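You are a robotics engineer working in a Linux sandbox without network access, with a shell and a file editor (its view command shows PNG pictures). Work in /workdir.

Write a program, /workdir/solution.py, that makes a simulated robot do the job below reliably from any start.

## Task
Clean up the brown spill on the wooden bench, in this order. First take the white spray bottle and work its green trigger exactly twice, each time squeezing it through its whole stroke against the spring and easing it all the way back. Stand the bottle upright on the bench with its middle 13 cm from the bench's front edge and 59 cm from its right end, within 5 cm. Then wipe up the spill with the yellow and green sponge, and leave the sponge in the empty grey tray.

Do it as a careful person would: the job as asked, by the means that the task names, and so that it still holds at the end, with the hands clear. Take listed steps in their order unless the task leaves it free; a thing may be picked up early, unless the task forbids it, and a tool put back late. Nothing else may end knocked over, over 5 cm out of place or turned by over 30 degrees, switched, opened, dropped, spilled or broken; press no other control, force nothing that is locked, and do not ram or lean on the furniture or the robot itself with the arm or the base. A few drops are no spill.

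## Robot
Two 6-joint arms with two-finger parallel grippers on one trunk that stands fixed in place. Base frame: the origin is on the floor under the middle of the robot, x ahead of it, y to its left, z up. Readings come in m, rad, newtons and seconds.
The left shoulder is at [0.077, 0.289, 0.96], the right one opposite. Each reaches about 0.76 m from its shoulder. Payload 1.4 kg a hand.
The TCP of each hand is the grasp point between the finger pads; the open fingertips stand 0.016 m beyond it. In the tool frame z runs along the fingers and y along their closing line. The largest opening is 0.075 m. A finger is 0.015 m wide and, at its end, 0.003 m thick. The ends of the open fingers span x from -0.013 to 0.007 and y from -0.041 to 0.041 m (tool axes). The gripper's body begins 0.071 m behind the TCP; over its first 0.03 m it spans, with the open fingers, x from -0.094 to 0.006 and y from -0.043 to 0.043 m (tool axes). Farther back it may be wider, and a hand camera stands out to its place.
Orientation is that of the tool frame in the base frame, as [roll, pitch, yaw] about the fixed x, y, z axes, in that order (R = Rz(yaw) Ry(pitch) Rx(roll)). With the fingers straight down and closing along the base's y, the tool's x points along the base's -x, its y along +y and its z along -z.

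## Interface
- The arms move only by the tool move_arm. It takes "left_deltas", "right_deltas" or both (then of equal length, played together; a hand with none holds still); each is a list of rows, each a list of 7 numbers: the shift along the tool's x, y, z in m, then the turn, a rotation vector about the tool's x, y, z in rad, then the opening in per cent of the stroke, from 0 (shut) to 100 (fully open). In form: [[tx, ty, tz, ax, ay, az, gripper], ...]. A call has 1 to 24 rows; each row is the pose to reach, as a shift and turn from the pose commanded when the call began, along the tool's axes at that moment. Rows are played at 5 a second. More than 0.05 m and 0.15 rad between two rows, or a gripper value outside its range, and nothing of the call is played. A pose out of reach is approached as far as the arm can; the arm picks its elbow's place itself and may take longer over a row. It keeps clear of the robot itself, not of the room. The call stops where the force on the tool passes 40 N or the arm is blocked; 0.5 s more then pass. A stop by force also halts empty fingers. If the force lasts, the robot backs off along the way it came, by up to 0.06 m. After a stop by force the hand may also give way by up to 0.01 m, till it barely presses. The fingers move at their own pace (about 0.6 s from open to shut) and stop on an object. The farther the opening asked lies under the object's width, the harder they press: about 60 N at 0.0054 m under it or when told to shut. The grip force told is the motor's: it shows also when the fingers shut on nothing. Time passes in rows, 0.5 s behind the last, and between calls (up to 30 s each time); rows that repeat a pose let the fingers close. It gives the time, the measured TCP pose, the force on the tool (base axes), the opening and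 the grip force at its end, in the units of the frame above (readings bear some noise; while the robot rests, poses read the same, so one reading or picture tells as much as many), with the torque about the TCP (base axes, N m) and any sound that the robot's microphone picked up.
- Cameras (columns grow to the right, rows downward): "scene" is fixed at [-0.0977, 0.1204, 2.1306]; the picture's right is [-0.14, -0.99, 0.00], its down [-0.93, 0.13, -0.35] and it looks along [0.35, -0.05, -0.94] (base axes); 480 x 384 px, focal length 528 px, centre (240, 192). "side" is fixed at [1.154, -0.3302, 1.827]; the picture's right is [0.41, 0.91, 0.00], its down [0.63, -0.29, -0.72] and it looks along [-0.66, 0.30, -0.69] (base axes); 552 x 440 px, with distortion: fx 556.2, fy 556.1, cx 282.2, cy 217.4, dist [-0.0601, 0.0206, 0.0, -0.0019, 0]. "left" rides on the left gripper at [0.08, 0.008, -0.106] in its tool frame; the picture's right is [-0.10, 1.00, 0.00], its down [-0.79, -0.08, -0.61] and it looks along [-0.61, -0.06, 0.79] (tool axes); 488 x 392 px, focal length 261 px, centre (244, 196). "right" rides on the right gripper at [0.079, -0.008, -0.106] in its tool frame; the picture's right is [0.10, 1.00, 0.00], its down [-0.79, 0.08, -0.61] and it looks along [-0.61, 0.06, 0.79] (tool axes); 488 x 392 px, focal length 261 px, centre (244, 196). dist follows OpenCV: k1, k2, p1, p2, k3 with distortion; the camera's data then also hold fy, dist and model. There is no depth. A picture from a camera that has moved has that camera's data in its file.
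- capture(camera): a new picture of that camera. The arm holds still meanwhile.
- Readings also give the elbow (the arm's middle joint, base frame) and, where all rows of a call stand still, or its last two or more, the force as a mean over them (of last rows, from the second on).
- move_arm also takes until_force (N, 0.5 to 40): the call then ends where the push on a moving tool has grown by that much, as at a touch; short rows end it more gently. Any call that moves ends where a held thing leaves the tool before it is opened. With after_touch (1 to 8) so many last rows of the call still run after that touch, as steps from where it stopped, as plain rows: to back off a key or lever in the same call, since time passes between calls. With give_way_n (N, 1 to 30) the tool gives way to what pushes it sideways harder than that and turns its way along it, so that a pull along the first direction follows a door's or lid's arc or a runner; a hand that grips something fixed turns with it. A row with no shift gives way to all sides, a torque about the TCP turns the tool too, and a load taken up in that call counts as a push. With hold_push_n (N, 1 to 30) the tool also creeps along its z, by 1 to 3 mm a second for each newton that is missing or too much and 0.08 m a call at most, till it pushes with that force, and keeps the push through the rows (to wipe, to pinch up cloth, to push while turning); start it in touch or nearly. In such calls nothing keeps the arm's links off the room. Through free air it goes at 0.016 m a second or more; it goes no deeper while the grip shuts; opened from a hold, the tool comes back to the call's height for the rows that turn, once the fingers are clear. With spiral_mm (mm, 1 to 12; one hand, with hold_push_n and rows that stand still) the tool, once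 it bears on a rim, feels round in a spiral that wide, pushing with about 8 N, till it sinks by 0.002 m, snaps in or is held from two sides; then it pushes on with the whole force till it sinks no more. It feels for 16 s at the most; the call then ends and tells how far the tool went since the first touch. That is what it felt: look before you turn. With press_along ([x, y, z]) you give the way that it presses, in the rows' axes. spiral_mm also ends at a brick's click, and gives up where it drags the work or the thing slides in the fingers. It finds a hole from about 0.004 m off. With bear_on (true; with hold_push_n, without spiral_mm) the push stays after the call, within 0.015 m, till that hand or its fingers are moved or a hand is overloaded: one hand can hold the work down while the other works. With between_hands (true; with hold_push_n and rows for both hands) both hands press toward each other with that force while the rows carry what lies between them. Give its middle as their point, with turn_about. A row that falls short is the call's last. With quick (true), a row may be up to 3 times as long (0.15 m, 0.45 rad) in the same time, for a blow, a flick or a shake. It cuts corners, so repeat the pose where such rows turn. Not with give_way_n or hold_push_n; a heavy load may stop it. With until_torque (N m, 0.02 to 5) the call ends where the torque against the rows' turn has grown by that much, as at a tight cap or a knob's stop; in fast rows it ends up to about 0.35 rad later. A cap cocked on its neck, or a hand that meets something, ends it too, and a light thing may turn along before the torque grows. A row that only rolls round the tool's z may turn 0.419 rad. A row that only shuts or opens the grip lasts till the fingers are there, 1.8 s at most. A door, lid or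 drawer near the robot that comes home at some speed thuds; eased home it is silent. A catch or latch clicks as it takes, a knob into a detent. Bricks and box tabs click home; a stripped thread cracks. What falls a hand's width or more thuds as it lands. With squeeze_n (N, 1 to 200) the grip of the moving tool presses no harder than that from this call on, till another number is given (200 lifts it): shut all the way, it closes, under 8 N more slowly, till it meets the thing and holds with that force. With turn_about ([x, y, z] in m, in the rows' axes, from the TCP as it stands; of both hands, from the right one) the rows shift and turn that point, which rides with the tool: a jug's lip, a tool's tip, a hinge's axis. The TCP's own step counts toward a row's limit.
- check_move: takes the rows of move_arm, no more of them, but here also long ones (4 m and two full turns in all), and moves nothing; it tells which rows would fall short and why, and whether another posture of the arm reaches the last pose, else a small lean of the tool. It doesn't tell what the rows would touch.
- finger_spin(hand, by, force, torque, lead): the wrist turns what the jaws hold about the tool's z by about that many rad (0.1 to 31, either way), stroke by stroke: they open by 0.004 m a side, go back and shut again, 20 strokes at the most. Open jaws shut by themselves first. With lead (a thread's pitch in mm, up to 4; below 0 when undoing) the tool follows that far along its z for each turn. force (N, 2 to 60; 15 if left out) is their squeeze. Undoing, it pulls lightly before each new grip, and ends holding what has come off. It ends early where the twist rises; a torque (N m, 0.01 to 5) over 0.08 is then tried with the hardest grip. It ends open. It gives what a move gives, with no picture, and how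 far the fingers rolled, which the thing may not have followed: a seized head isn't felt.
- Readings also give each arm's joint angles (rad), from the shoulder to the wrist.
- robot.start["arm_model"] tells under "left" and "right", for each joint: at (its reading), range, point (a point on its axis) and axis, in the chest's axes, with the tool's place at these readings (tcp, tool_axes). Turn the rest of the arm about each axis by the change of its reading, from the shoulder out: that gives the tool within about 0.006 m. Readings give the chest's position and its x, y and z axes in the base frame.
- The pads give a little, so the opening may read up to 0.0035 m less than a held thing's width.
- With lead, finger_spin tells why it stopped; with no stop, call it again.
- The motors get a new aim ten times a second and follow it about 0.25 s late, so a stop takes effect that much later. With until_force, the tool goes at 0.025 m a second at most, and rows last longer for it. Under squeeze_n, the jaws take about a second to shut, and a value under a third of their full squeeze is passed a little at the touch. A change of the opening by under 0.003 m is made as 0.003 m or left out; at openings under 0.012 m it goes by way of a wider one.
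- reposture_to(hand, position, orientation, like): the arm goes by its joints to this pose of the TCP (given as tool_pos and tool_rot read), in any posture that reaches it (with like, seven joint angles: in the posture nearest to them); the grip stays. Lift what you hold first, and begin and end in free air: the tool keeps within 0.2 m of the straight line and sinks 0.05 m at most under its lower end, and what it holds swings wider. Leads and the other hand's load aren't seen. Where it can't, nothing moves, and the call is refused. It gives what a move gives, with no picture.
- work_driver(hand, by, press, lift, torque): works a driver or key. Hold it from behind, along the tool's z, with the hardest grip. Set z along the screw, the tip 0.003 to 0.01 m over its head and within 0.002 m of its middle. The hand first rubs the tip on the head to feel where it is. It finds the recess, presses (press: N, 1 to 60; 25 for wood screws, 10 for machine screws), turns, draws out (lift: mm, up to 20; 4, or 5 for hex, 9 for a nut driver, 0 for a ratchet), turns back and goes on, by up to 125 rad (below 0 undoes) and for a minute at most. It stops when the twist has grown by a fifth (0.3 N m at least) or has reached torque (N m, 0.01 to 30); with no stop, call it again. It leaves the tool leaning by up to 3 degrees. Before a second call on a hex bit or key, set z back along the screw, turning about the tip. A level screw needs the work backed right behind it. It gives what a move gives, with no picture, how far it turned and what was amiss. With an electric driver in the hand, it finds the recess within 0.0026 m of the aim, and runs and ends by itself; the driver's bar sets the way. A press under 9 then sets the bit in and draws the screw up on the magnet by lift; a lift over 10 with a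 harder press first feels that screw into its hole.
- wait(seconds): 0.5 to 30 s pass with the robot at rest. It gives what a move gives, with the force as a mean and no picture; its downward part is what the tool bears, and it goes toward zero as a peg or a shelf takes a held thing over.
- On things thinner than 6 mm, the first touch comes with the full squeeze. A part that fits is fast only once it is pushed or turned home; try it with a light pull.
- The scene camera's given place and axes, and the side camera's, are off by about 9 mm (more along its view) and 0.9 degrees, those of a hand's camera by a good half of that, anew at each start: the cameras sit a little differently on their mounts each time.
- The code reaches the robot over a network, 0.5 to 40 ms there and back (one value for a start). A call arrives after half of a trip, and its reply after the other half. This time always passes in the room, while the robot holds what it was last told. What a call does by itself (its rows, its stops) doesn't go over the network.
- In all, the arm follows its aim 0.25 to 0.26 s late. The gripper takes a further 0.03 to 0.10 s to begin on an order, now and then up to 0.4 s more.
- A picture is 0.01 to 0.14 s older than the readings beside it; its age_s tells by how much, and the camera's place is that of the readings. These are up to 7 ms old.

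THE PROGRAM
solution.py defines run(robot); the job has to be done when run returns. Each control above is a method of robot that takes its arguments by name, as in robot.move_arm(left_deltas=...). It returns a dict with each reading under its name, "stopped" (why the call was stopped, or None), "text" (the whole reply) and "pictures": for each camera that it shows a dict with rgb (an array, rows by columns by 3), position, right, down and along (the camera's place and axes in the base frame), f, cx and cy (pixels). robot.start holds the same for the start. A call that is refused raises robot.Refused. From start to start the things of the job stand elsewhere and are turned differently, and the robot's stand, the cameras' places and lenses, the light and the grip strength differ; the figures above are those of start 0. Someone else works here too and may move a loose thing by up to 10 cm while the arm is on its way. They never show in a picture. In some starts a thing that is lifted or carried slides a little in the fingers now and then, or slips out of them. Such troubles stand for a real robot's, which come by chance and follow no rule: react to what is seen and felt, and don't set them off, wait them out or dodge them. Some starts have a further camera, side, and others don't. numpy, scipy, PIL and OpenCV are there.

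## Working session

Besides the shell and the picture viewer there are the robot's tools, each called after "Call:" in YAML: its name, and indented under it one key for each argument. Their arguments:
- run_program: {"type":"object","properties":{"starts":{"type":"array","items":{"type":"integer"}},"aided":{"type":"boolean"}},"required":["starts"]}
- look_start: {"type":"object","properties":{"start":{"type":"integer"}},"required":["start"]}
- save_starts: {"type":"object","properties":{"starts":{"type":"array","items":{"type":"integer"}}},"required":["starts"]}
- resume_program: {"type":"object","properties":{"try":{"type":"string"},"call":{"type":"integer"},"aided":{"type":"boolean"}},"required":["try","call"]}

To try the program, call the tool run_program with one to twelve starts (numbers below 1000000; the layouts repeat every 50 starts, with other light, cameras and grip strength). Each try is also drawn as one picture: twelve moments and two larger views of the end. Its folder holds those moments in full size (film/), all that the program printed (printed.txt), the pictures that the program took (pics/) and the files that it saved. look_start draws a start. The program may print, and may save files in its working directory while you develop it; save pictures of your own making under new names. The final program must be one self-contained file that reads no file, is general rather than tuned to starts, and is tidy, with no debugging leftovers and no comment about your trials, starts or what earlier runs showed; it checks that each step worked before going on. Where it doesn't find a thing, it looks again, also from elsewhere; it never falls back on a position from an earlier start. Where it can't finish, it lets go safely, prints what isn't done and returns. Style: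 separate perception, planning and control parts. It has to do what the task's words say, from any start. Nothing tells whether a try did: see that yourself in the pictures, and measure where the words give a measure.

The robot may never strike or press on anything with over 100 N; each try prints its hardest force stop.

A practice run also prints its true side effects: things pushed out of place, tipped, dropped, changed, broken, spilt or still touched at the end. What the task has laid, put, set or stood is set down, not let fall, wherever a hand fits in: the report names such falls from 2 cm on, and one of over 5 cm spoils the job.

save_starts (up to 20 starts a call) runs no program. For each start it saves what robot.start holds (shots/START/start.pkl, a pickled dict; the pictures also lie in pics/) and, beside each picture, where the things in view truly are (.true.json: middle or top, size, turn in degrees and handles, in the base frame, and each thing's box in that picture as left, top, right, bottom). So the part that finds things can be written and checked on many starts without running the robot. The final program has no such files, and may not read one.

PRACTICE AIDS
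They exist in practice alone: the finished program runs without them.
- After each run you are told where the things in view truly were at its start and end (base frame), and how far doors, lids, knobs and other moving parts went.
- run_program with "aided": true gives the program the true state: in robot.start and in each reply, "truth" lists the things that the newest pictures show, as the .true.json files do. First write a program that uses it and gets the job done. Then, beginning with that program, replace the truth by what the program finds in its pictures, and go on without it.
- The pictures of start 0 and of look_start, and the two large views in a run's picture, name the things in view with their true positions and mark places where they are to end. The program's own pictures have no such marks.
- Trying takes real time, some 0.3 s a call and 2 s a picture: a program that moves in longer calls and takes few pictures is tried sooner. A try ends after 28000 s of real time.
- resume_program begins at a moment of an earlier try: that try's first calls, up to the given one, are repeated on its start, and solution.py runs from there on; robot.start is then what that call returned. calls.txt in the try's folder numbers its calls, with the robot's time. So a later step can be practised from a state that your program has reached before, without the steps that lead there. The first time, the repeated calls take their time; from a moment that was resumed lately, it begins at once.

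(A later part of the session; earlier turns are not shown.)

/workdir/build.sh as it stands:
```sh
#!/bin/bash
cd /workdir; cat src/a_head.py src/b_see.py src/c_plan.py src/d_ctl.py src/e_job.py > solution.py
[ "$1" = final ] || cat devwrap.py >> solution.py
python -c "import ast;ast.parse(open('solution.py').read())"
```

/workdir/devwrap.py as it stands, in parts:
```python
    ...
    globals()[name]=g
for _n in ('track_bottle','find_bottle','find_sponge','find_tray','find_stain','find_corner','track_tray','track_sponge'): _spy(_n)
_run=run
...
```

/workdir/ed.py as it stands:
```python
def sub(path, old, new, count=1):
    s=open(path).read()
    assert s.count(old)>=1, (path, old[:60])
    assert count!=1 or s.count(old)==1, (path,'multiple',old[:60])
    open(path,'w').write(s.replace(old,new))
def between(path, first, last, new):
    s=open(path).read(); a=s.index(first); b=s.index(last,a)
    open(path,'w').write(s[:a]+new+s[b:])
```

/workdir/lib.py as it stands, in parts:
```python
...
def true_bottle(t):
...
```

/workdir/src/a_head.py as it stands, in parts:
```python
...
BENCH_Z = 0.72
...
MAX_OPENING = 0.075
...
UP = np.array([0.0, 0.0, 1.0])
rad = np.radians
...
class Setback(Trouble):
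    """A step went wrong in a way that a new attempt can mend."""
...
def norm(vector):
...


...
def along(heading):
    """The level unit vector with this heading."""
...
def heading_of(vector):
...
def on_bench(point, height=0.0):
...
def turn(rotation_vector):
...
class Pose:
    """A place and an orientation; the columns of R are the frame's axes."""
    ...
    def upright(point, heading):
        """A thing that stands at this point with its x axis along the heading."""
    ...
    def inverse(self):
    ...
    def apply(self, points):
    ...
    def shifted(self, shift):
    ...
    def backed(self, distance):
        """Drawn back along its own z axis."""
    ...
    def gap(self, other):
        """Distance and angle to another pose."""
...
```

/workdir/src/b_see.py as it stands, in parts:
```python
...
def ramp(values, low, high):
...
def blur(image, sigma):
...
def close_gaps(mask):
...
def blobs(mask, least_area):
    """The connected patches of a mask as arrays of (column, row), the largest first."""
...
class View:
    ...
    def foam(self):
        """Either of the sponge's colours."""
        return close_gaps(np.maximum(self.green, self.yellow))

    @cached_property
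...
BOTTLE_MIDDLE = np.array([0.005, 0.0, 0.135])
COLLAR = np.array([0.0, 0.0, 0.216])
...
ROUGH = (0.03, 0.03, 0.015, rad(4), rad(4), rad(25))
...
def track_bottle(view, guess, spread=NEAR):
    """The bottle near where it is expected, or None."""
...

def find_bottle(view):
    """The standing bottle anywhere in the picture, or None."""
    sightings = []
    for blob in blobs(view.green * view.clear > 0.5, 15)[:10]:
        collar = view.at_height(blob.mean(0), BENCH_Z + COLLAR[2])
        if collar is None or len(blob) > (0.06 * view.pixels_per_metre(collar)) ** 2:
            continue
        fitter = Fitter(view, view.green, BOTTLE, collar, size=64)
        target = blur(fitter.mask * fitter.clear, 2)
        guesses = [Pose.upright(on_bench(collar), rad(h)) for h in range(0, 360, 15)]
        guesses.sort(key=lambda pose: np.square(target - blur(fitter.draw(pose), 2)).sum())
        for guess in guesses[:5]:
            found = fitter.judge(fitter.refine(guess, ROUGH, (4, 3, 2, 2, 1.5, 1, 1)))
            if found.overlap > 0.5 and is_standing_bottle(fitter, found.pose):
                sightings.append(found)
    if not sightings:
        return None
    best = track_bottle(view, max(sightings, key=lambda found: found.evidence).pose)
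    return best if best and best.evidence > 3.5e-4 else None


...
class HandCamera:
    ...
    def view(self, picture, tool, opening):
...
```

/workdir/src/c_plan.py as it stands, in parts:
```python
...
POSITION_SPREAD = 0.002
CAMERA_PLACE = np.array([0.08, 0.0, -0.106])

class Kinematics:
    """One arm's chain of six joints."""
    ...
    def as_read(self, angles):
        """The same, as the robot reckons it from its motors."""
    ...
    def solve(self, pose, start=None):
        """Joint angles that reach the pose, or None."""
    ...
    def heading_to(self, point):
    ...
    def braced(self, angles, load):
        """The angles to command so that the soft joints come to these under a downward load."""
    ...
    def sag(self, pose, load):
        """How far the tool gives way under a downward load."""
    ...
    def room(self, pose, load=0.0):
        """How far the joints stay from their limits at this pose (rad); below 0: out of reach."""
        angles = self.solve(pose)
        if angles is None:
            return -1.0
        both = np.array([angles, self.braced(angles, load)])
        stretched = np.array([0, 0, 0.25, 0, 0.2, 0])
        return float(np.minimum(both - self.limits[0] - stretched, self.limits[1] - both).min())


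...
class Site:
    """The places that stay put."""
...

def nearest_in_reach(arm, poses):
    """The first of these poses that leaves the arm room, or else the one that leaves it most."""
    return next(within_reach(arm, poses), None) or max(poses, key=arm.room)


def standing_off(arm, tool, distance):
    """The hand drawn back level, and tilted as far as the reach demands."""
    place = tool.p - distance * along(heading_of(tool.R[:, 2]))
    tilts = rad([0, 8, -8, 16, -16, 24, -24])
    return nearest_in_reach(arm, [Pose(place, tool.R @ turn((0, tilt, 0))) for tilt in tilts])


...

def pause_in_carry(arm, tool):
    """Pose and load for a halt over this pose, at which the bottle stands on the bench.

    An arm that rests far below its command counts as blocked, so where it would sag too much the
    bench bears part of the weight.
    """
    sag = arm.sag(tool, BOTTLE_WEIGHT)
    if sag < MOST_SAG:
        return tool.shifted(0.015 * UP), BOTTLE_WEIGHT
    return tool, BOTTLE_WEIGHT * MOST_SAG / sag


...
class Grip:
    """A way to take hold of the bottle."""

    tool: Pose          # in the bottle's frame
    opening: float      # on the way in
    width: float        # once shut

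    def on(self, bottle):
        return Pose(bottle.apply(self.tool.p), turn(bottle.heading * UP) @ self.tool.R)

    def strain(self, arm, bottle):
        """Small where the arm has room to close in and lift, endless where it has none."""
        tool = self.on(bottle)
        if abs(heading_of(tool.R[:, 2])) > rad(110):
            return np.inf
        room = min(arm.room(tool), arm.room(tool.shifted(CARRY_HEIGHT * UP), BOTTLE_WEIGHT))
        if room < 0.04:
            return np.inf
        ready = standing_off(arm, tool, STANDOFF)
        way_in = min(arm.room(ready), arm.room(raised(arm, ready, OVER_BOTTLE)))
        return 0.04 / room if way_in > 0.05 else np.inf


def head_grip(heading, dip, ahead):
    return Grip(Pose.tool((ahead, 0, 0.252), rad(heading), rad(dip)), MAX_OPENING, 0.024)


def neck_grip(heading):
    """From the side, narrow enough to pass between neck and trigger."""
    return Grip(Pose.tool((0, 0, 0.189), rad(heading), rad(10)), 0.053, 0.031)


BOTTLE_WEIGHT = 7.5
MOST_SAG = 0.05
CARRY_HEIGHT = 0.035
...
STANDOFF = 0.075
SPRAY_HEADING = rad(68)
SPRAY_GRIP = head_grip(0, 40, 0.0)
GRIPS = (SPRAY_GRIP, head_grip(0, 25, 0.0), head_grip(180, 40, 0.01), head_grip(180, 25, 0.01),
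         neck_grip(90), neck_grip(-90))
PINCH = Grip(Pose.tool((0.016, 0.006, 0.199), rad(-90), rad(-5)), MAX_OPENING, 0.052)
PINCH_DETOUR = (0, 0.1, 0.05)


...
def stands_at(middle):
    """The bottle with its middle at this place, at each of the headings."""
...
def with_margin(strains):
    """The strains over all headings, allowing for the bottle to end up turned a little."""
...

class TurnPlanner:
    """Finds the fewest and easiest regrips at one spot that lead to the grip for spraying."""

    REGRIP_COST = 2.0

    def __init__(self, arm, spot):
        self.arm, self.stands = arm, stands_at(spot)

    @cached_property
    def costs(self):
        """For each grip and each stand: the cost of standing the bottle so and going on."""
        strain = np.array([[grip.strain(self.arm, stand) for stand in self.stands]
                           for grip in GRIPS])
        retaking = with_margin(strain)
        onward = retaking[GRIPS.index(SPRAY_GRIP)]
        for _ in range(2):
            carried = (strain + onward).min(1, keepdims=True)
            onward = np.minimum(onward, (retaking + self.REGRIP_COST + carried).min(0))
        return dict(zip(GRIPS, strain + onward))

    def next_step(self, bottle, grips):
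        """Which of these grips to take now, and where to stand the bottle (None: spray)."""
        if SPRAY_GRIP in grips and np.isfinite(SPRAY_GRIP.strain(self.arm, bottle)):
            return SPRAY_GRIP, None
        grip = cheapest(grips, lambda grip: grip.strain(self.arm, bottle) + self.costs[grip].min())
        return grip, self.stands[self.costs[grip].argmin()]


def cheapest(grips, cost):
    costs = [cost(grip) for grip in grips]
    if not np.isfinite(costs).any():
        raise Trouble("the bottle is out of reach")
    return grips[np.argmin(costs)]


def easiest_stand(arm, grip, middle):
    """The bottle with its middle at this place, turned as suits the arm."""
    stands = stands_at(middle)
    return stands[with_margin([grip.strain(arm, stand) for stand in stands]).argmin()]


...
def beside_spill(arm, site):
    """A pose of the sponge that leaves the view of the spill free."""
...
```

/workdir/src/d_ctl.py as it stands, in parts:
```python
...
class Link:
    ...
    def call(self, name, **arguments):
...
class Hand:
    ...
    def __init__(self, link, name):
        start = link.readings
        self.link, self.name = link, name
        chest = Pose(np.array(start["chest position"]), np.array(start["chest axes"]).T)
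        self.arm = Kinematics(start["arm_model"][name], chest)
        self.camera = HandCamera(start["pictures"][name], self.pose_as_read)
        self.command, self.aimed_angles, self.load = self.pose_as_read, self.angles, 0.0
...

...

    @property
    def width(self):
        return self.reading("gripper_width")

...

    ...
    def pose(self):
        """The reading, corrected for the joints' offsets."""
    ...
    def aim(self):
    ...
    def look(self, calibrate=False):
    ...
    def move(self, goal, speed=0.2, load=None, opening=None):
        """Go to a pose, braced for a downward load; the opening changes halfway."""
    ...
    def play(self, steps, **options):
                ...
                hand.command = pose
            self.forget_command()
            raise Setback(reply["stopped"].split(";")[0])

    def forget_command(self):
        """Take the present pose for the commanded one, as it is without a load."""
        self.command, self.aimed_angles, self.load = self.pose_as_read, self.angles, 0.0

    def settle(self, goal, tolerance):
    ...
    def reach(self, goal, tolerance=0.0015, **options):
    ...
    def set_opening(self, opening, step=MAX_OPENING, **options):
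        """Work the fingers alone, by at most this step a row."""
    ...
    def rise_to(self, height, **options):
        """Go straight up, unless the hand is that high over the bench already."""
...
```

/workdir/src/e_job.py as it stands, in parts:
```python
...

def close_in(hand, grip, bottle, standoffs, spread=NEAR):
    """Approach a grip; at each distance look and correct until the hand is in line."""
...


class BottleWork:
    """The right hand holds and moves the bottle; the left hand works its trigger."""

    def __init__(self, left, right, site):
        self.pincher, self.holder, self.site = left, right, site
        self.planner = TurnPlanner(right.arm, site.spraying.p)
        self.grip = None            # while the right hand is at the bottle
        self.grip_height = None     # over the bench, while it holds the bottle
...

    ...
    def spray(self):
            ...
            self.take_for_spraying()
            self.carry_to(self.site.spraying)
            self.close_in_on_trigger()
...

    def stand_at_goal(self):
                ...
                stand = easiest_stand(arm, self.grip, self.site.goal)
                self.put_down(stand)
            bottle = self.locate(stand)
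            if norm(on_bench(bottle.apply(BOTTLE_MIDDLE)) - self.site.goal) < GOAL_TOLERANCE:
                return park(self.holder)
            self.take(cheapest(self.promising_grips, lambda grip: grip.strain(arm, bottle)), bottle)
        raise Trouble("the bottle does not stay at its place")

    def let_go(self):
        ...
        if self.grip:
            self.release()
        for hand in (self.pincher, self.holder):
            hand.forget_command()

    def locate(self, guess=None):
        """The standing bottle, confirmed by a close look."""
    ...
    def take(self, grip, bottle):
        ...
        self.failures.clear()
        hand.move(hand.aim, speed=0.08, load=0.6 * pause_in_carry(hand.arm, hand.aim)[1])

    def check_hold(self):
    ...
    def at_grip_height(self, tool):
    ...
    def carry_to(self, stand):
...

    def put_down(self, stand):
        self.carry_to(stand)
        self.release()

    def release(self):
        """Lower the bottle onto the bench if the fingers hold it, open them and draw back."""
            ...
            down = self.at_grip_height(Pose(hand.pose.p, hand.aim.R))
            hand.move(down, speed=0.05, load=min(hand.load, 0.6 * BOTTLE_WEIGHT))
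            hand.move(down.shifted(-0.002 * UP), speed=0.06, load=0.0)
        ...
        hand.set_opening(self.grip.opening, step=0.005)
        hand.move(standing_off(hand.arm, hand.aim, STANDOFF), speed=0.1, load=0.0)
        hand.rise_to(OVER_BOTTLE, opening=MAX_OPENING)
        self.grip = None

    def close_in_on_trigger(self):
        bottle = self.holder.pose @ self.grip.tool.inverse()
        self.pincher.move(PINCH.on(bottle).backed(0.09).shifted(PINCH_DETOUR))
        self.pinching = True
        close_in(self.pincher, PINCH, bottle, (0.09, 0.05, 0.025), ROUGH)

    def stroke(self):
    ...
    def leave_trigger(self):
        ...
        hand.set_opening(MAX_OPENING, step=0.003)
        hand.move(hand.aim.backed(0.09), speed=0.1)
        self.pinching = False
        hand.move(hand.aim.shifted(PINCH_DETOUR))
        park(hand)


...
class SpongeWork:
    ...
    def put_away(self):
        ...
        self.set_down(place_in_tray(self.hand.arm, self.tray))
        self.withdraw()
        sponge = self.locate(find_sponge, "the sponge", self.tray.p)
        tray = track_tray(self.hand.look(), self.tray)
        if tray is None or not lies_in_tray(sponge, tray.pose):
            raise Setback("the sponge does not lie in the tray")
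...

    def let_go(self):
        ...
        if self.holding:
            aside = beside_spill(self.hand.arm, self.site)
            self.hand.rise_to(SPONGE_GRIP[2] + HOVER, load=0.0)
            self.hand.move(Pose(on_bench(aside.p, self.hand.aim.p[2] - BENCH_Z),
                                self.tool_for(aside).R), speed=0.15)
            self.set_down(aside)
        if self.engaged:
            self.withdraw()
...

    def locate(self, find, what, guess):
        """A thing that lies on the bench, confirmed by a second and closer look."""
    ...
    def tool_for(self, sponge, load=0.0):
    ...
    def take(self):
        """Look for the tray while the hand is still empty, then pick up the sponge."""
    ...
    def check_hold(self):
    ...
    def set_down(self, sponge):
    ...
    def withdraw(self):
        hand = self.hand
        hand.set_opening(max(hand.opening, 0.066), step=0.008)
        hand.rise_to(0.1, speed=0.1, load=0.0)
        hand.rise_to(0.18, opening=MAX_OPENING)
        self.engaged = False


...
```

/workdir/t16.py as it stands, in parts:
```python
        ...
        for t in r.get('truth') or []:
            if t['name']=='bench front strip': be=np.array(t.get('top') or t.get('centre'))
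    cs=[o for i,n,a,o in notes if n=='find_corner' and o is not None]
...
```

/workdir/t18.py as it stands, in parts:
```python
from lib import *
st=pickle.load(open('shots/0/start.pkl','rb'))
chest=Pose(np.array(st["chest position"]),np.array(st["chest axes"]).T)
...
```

```bash
cd /workdir && python - <<'EOF'
from ed import *
# perception
sub('src/b_see.py','''        """Either of the sponge's colours."""
        return close_gaps(np.maximum(self.green, self.yellow))
''','''        """Either of the sponge's colours; its green pales where it is seen at a slant."""
        red, green, blue = cv2.split(blur(self.rgb, 1.5))
        pale_green = ramp((green - np.maximum(red, blue)) / (green + 20), 0.05, 0.09)
        return close_gaps(np.maximum.reduce([self.green, pale_green, self.yellow]))
''')
sub('src/b_see.py','''def find_bottle(view):''','''def catch_bottle(view, guess):
    """The bottle within some centimetres of where it is expected, or None."""
    collar, guesses = guess.apply(COLLAR), [guess]
    for blob in blobs(view.green * view.clear > 0.5, 30)[:4]:
        ray = view.ray(blob.mean(0))
        shift = view.pose.p + ray / norm(ray) * norm(collar - view.pose.p) - collar
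        if norm(shift) < 0.06:
            guesses.append(guess.shifted(shift))
    sightings = filter(None, (track_bottle(view, pose, ROUGH) for pose in guesses))
    return max(sightings, key=lambda found: found.overlap, default=None)


def find_bottle(view):''')
# planning
sub('src/c_plan.py','''        """How far the joints stay from their limits at this pose (rad); below 0: out of reach."""
        angles = self.solve(pose)
        if angles is None:
            return -1.0
''','''        """How far the joints stay from their limits at this pose (rad); below 0: out of reach."""
        angles = self.solve(pose)
        if angles is None or pose.backed(WRIST_LENGTH).p[0] < BODY_FRONT:
            return -1.0
''')
sub('src/c_plan.py','''CAMERA_PLACE = ''','''WRIST_LENGTH = 0.185
BODY_FRONT = 0.12
CAMERA_PLACE = ''')
between('src/c_plan.py','''    @property
    def spraying(self):''','def nearest_in_reach','''    def spraying(self, holder):
        """The bottle aimed at the spill, crosswise before the arms so that both reach it."""
        heading = holder.heading_to(self.spill - (0.05, 0.17, 0)) + rad(58)
        return Pose.upright(self.spill - 0.18 * along(heading), heading)


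''')
sub('src/c_plan.py','SPRAY_HEADING = rad(68)\n','')
sub('src/c_plan.py','''def standing_off(arm, tool, distance):
    """The hand drawn back level, and tilted as far as the reach demands."""
    place = tool.p - distance * along(heading_of(tool.R[:, 2]))
    tilts = rad([0, 8, -8, 16, -16, 24, -24])
    return nearest_in_reach(arm, [Pose(place, tool.R @ turn((0, tilt, 0))) for tilt in tilts])
''','''def standing_off(arm, tool, *distances):
    """The hand drawn back level by the first distance in reach, and tilted if that helps."""
    back = -along(heading_of(tool.R[:, 2]))
    choices = itertools.product(distances, rad([0, 8, -8, 16, -16, 24, -24]))
    return nearest_in_reach(arm, [Pose(tool.p + distance * back, tool.R @ turn((0, tilt, 0)))
                                  for distance, tilt in choices])
''')
sub('src/c_plan.py','''    width: float        # once shut
''','''    width: float        # once shut
    risk: float = 0.0   # of lifting the bottle so
''')
sub('src/c_plan.py','''rad(dip)), MAX_OPENING, 0.024)''','''rad(dip)), MAX_OPENING, 0.024, 1.0)''')
sub('src/c_plan.py','''    """From the side, narrow enough to pass between neck and trigger."""
    return Grip(Pose.tool((0, 0, 0.189), rad(heading), rad(10)), 0.053, 0.031)
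''','''    """From the side, narrow enough to pass between neck and trigger.

    Fingers that lose the bottle's weight spring up, and from here they would knock its head.
    """
    return Grip(Pose.tool((0, 0, 0.189), rad(heading), rad(10)), 0.053, 0.031, 6.0)
''')
between('src/c_plan.py','class TurnPlanner:','def cheapest','''class TurnPlanner:
    """Finds the fewest and safest regrips that lead to the grip for spraying.

    The bottle is turned where it stands, or else carried to a spot where the arm has more room.
    """

    REGRIP_COST = 2.0

    def __init__(self, arm, spot):
        self.arm, self.spot = arm, spot

    def best_stands(self, middle, carrying=np.inf):
        """For each grip: the cost of going on from its best stand at this place, and that stand."""
        stands = stands_at(middle)
        strain = np.array([[grip.strain(self.arm, stand) for stand in stands] for grip in GRIPS])
        retaking = with_margin(strain)
        onward = retaking[GRIPS.index(SPRAY_GRIP)]
        for _ in range(2):
            held = np.minimum((strain + onward).min(1), carrying)
            onward = np.minimum(onward, (retaking + self.REGRIP_COST + held[:, None]).min(0))
        return {grip: (costs.min(), stands[costs.argmin()])
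                for grip, costs in zip(GRIPS, strain + onward)}

    @cached_property
    def carried(self):
        return {grip: (cost + grip.risk, stand)
                for grip, (cost, stand) in self.best_stands(self.spot).items()}

    def next_step(self, bottle, grips):
        """Which of these grips to take now, and where to stand the bottle (None: spray)."""
        if SPRAY_GRIP in grips and np.isfinite(SPRAY_GRIP.strain(self.arm, bottle)):
            return SPRAY_GRIP, None
        turned = self.best_stands(on_bench(bottle.apply(BOTTLE_MIDDLE)),
                                  [self.carried[grip][0] for grip in GRIPS])
        best = {grip: min(turned[grip], self.carried[grip], key=lambda way: way[0])
                for grip in grips}
        grip = cheapest(grips, lambda grip: grip.strain(self.arm, bottle) + best[grip][0])
        return grip, best[grip][1]


''')
# control
sub('src/d_ctl.py','''            self.forget_command()
            raise Setback(reply["stopped"].split(";")[0])

    def forget_command(self):
        """Take the present pose for the commanded one, as it is without a load."""
        self.command, self.aimed_angles, self.load = self.pose_as_read, self.angles, 0.0
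''','''            self.load = 0.0
            self.fall_back(reply["stopped"].split(";")[0])
        if "out of reach" in reply["text"]:
            self.fall_back(f"the {self.name} hand fell short")

    def fall_back(self, why):
        """Take the present pose for the one aimed at, and report the setback."""
        self.aimed_angles = self.angles
        bracing = self.arm.as_read(self.arm.braced(self.angles, self.load))[0]
        self.command = bracing if self.load else self.pose_as_read
        raise Setback(why)
''')
# job
between('src/e_job.py','def close_in(','class BottleWork','''def close_in(hand, grip, bottle, standoffs, detect=track_bottle):
    """Approach a grip; at each distance look and correct until the hand is in line."""
    for standoff in standoffs:
        for _ in range(3):
            ready = standing_off(hand.arm, grip.on(bottle), standoff)
            hand.reach(ready, speed=0.12, opening=grip.opening)
            seen = detect(hand.look(), bottle)
            if seen is None:
                raise Setback("the bottle is not where it was")
            shift, swing = grip.on(bottle).gap(grip.on(seen.pose))
            bottle, detect = seen.pose, track_bottle
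            if shift < standoff / 4 and swing < rad(12):
                break
        else:
            raise Setback("the hand does not get in line with the bottle")
    hand.reach(grip.on(bottle), speed=0.08)


def draw_back(hand):
    """Take the open fingers away from the bottle, as far as the arm has room."""
    distances = STANDOFF * np.array([1.0, 0.7, 0.4, 0.0])
    hand.move(standing_off(hand.arm, hand.aim, *distances), speed=0.1, load=0.0)


''')
sub('src/e_job.py','''        self.planner = TurnPlanner(right.arm, site.spraying.p)
''','''        self.spraying = site.spraying(right.arm)
        self.planner = TurnPlanner(right.arm, self.spraying.p)
''')
sub('src/e_job.py','self.carry_to(self.site.spraying)','self.carry_to(self.spraying)')
sub('src/e_job.py','''                self.put_down(stand)
            bottle = self.locate(stand)
''','''                self.carry_to(stand)
                self.release()
            bottle = self.locate(stand)
''')
sub('src/e_job.py','''            self.take(cheapest(self.promising_grips, lambda grip: grip.strain(arm, bottle)), bottle)
''','''            self.take(safest_grip(arm, bottle, self.promising_grips), bottle)
''')
sub('src/c_plan.py','''def easiest_stand(''','''def safest_grip(arm, bottle, grips):
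    return cheapest(grips, lambda grip: grip.strain(arm, bottle) + grip.risk)


def easiest_stand(''')
sub('src/e_job.py','''            self.release()
        for hand in (self.pincher, self.holder):
            hand.forget_command()
''','''            self.release()
''')
sub('src/e_job.py','''            self.withdraw()
        for hand in (self.hand, self.watcher):
            hand.forget_command()
''','''            self.withdraw()
''')
sub('src/e_job.py','''                return
            self.put_down(stand)
''','''                return
            if norm(on_bench(stand.p - bottle.p) - BENCH_Z * UP) < 0.015:
                self.turn_to(stand.heading)
            else:
                self.carry_to(stand)
            self.release()
''')
sub('src/e_job.py','on_bench(stand.p - bottle.p) - BENCH_Z * UP','(stand.p - bottle.p)[:2]')
sub('src/e_job.py','load=0.6 * pause_in_carry','load=0.5 * pause_in_carry')
sub('src/e_job.py','''    def put_down(self, stand):
        self.carry_to(stand)
        self.release()

''','''    def turn_to(self, heading):
        """Turn the bottle on its foot."""
        foot = (self.holder.aim @ self.grip.tool.inverse()).p
        tool = self.grip.on(Pose.upright(foot, heading))
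        self.holder.move(self.at_grip_height(tool), speed=0.1)
        self.check_hold()

''')
sub('src/e_job.py','''load=min(hand.load, 0.6 * BOTTLE_WEIGHT))''','''load=0.6 * hand.load)''')
sub('src/e_job.py','''        hand.move(standing_off(hand.arm, hand.aim, STANDOFF), speed=0.1, load=0.0)
''','''        draw_back(hand)
''')
sub('src/e_job.py','''        self.pincher.move(PINCH.on(bottle).backed(0.09).shifted(PINCH_DETOUR))
        self.pinching = True
        close_in(self.pincher, PINCH, bottle, (0.09, 0.05, 0.025), ROUGH)
''','''        ready = standing_off(self.pincher.arm, PINCH.on(bottle), 0.085)
        self.pincher.move(aside(self.pincher.arm, ready))
        self.pinching = True
        close_in(self.pincher, PINCH, bottle, (0.085, 0.05, 0.025), catch_bottle)
''')
sub('src/e_job.py','''        hand.move(hand.aim.backed(0.09), speed=0.1)
        self.pinching = False
        hand.move(hand.aim.shifted(PINCH_DETOUR))
''','''        draw_back(hand)
        self.pinching = False
        hand.move(aside(hand.arm, hand.aim))
''')
sub('src/c_plan.py','PINCH_DETOUR = (0, 0.1, 0.05)\n','')
sub('src/c_plan.py','''def pause_in_carry(''','''def aside(arm, tool):
    """The hand moved to the left and up, on its way between the trigger and its own side."""
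    return standing_off(arm, tool.shifted((0, 0.1, 0.05)), 0.0, -0.02, -0.04)


def pause_in_carry(''')
sub('src/e_job.py','''            aside = beside_spill(self.hand.arm, self.site)
''','''            place = beside_spill(self.hand.arm, self.site)
''')
sub('src/e_job.py','''            self.hand.move(Pose(on_bench(aside.p, self.hand.aim.p[2] - BENCH_Z),
                                self.tool_for(aside).R), speed=0.15)
            self.set_down(aside)
''','''            self.hand.move(Pose(on_bench(place.p, self.hand.aim.p[2] - BENCH_Z),
                                self.tool_for(place).R), speed=0.15)
            self.set_down(place)
''')
sub('src/e_job.py','''        hand.set_opening(max(hand.opening, 0.066), step=0.008)
        hand.rise_to(0.1, speed=0.1, load=0.0)
        hand.rise_to(0.18, opening=MAX_OPENING)
''','''        hand.set_opening(MAX_OPENING, step=0.006)
        hand.link.call("wait", seconds=1.0)
        hand.rise_to(0.1, speed=0.08, load=0.0)
        hand.rise_to(0.18)
''')
sub('devwrap.py',"('track_bottle',","('catch_bottle','track_bottle',")
EOF
./build.sh; cat > t15.py <<'EOF'
from lib import *
st=pickle.load(open('shots/0/start.pkl','rb'))
chest=Pose(np.array(st["chest position"]),np.array(st["chest axes"]).T)
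R=Kinematics(st['arm_model']['right'],chest); L=Kinematics(st['arm_model']['left'],chest)
for bx in (0.45,0.5,0.55):
    for by in (0,0.05,0.1):
        site=Site(bx-.13,by-.89,np.array([on_bench((bx+0.025,by-0.065))])); b=site.spraying(R); t=PINCH.on(b.shifted(.015*UP)); r=standing_off(L,t,0.085)
        print(bx,by,b.p[:2],round(np.degrees(b.heading)),f'R{R.room(SPRAY_GRIP.on(b),7.5):.2f} sag{1000*R.sag(SPRAY_GRIP.on(b),7.5):.0f} strain{SPRAY_GRIP.strain(R,b):.2f} L{L.room(t):.2f} {L.room(r):.2f} tilt{np.degrees(r.gap(t)[1]):.0f} {L.room(aside(L,r)):.2f}')
# simulate the regrip plans of all saved starts
import json
seen=0
for s in range(50):
    tr={t['name']:t for f in glob.glob(f'shots/{s}/pics/*.true.json') for t in (lambda j:j if isinstance(j,list) else j.get('things'))(json.load(open(f)))}
    be=tr['bench front strip'].get('top') or tr['bench front strip']['centre']
    site=Site(be[0]-.13,be[1]-.89,np.array([on_bench((be[0]+0.025,be[1]-0.065))])); P=TurnPlanner(R,site.spraying(R).p); b=true_bottle(tr); out=f'{s}: ({b.p[0]:.2f},{b.p[1]:.2f}) {np.degrees(b.heading):.0f}'
    for _ in range(5):
        g,stand=P.next_step(b,list(GRIPS))
        if stand is None: break
        out+=f" g{GRIPS.index(g)}{'t' if norm((stand.p-b.p)[:2])<0.015 else 'CARRY'}{np.degrees(stand.heading):.0f}"; b=stand
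    if 'g' in out: print(out)
EOF
time python t15.py
```

```text
0.45 0 [ 0.4079 -0.232 ] 68 R0.45 sag31 strain0.09 L0.45 0.26 tilt0 0.23
0.45 0.05 [ 0.4299 -0.1893] 76 R0.45 sag33 strain0.09 L0.39 0.20 tilt0 0.20
0.45 0.1 [ 0.451  -0.1434] 82 R0.44 sag35 strain0.09 L0.32 0.15 tilt0 0.16
0.5 0 [ 0.4544 -0.2306] 67 R0.46 sag35 strain0.09 L0.51 0.31 tilt0 0.28
0.5 0.05 [ 0.4739 -0.1876] 74 R0.46 sag37 strain0.09 L0.45 0.26 tilt0 0.25
0.5 0.1 [ 0.4928 -0.1421] 80 R0.46 sag39 strain0.09 L0.39 0.21 tilt0 0.23
0.55 0 [ 0.5017 -0.2294] 66 R0.48 sag39 strain0.08 L0.60 0.37 tilt0 0.33
0.55 0.05 [ 0.5191 -0.1861] 72 R0.47 sag40 strain0.08 L0.53 0.32 tilt0 0.30
0.55 0.1 [ 0.5362 -0.1408] 78 R0.47 sag42 strain0.10 L0.47 0.27 tilt0 0.28
0: (0.40,-0.13) -105 g4t-30
2: (0.43,-0.12) -74 g4t-30
3: (0.42,-0.17) -62 g4t-30
5: (0.62,-0.12) -175 g3t140 g5t50
6: (0.51,-0.11) -87 g4t-20
7: (0.47,-0.13) -128 g4t-30
9: (0.49,-0.12) 146 g5t70
10: (0.43,-0.13) -64 g4t-30
12: (0.45,-0.16) -171 g2t140 g5t70
14: (0.46,-0.15) -160 g2t140 g5t70
15: (0.46,-0.17) 174 g2t140 g5t70
19: (0.47,-0.15) -71 g4t-30
20: (0.43,-0.10) 150 g5t80
22: (0.53,-0.16) -88 g4t-30
23: (0.41,-0.14) -84 g4t-30
24: (0.53,-0.09) -176 g2t150 g5t70
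25: (0.58,-0.20) 105 g5t50
26: (0.43,-0.14) -60 g4t-30
28: (0.45,-0.08) 133 g5t80
29: (0.62,-0.06) 168 g5t50
30: (0.51,-0.13) -84 g4t-20
31: (0.49,-0.09) -136 g2t150 g5t70
32: (0.50,-0.18) -177 g2t130 g5t60
33: (0.52,-0.20) -160 g2t130 g5t60
34: (0.56,-0.17) 142 g5t60
35: (0.47,-0.15) 149 g5t70
37: (0.47,-0.10) -133 g2t150 g5t70
38: (0.53,-0.20) -69 g4t-30
39: (0.46,-0.15) 128 g5t70
40: (0.51,-0.15) -111 g4t-30
42: (0.54,-0.16) -155 g2t140 g5t60
45: (0.48,-0.12) -131 g4t-20
46: (0.40,-0.11) 159 g5t80
47: (0.45,-0.13) -127 g4t-30
real	2m11.995s
user	2m11.630s
sys	0m0.105s
```

```bash
cd /workdir && ls && cat build.sh && wc -l src/*.py devwrap.py && ./build.sh && python3 -c "import solution"
```

```text
an3.py
build.sh
calib.py
col.py
crop.py
dev.py
devwrap.py
e1.py
e2.py
e3.py
e4.py
ed.py
kin.py
lg.py
lib.py
mont.py
mp.py
nv.py
ov.py
pics
reach.py
reach2.py
runs
shots
solution.py
src
start0
summ.py
t1.py
t10.py
t11.py
t12.py
t13.py
t14.py
t15.py
t16.py
t17.py
t18.py
t19.py
t2.py
t20.py
t3.py
t4.py
t5.py
t6.py
t7.py
t8.py
t9.py
tips.py
tips2.py
v
zoom.py
#!/bin/bash
cd /workdir; cat src/a_head.py src/b_see.py src/c_plan.py src/d_ctl.py src/e_job.py > solution.py
[ "$1" = final ] || cat devwrap.py >> solution.py
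python -c "import ast;ast.parse(open('solution.py').read())"
  126 src/a_head.py
  550 src/b_see.py
  404 src/c_plan.py
  168 src/d_ctl.py
  445 src/e_job.py
   45 devwrap.py
 1738 total
```

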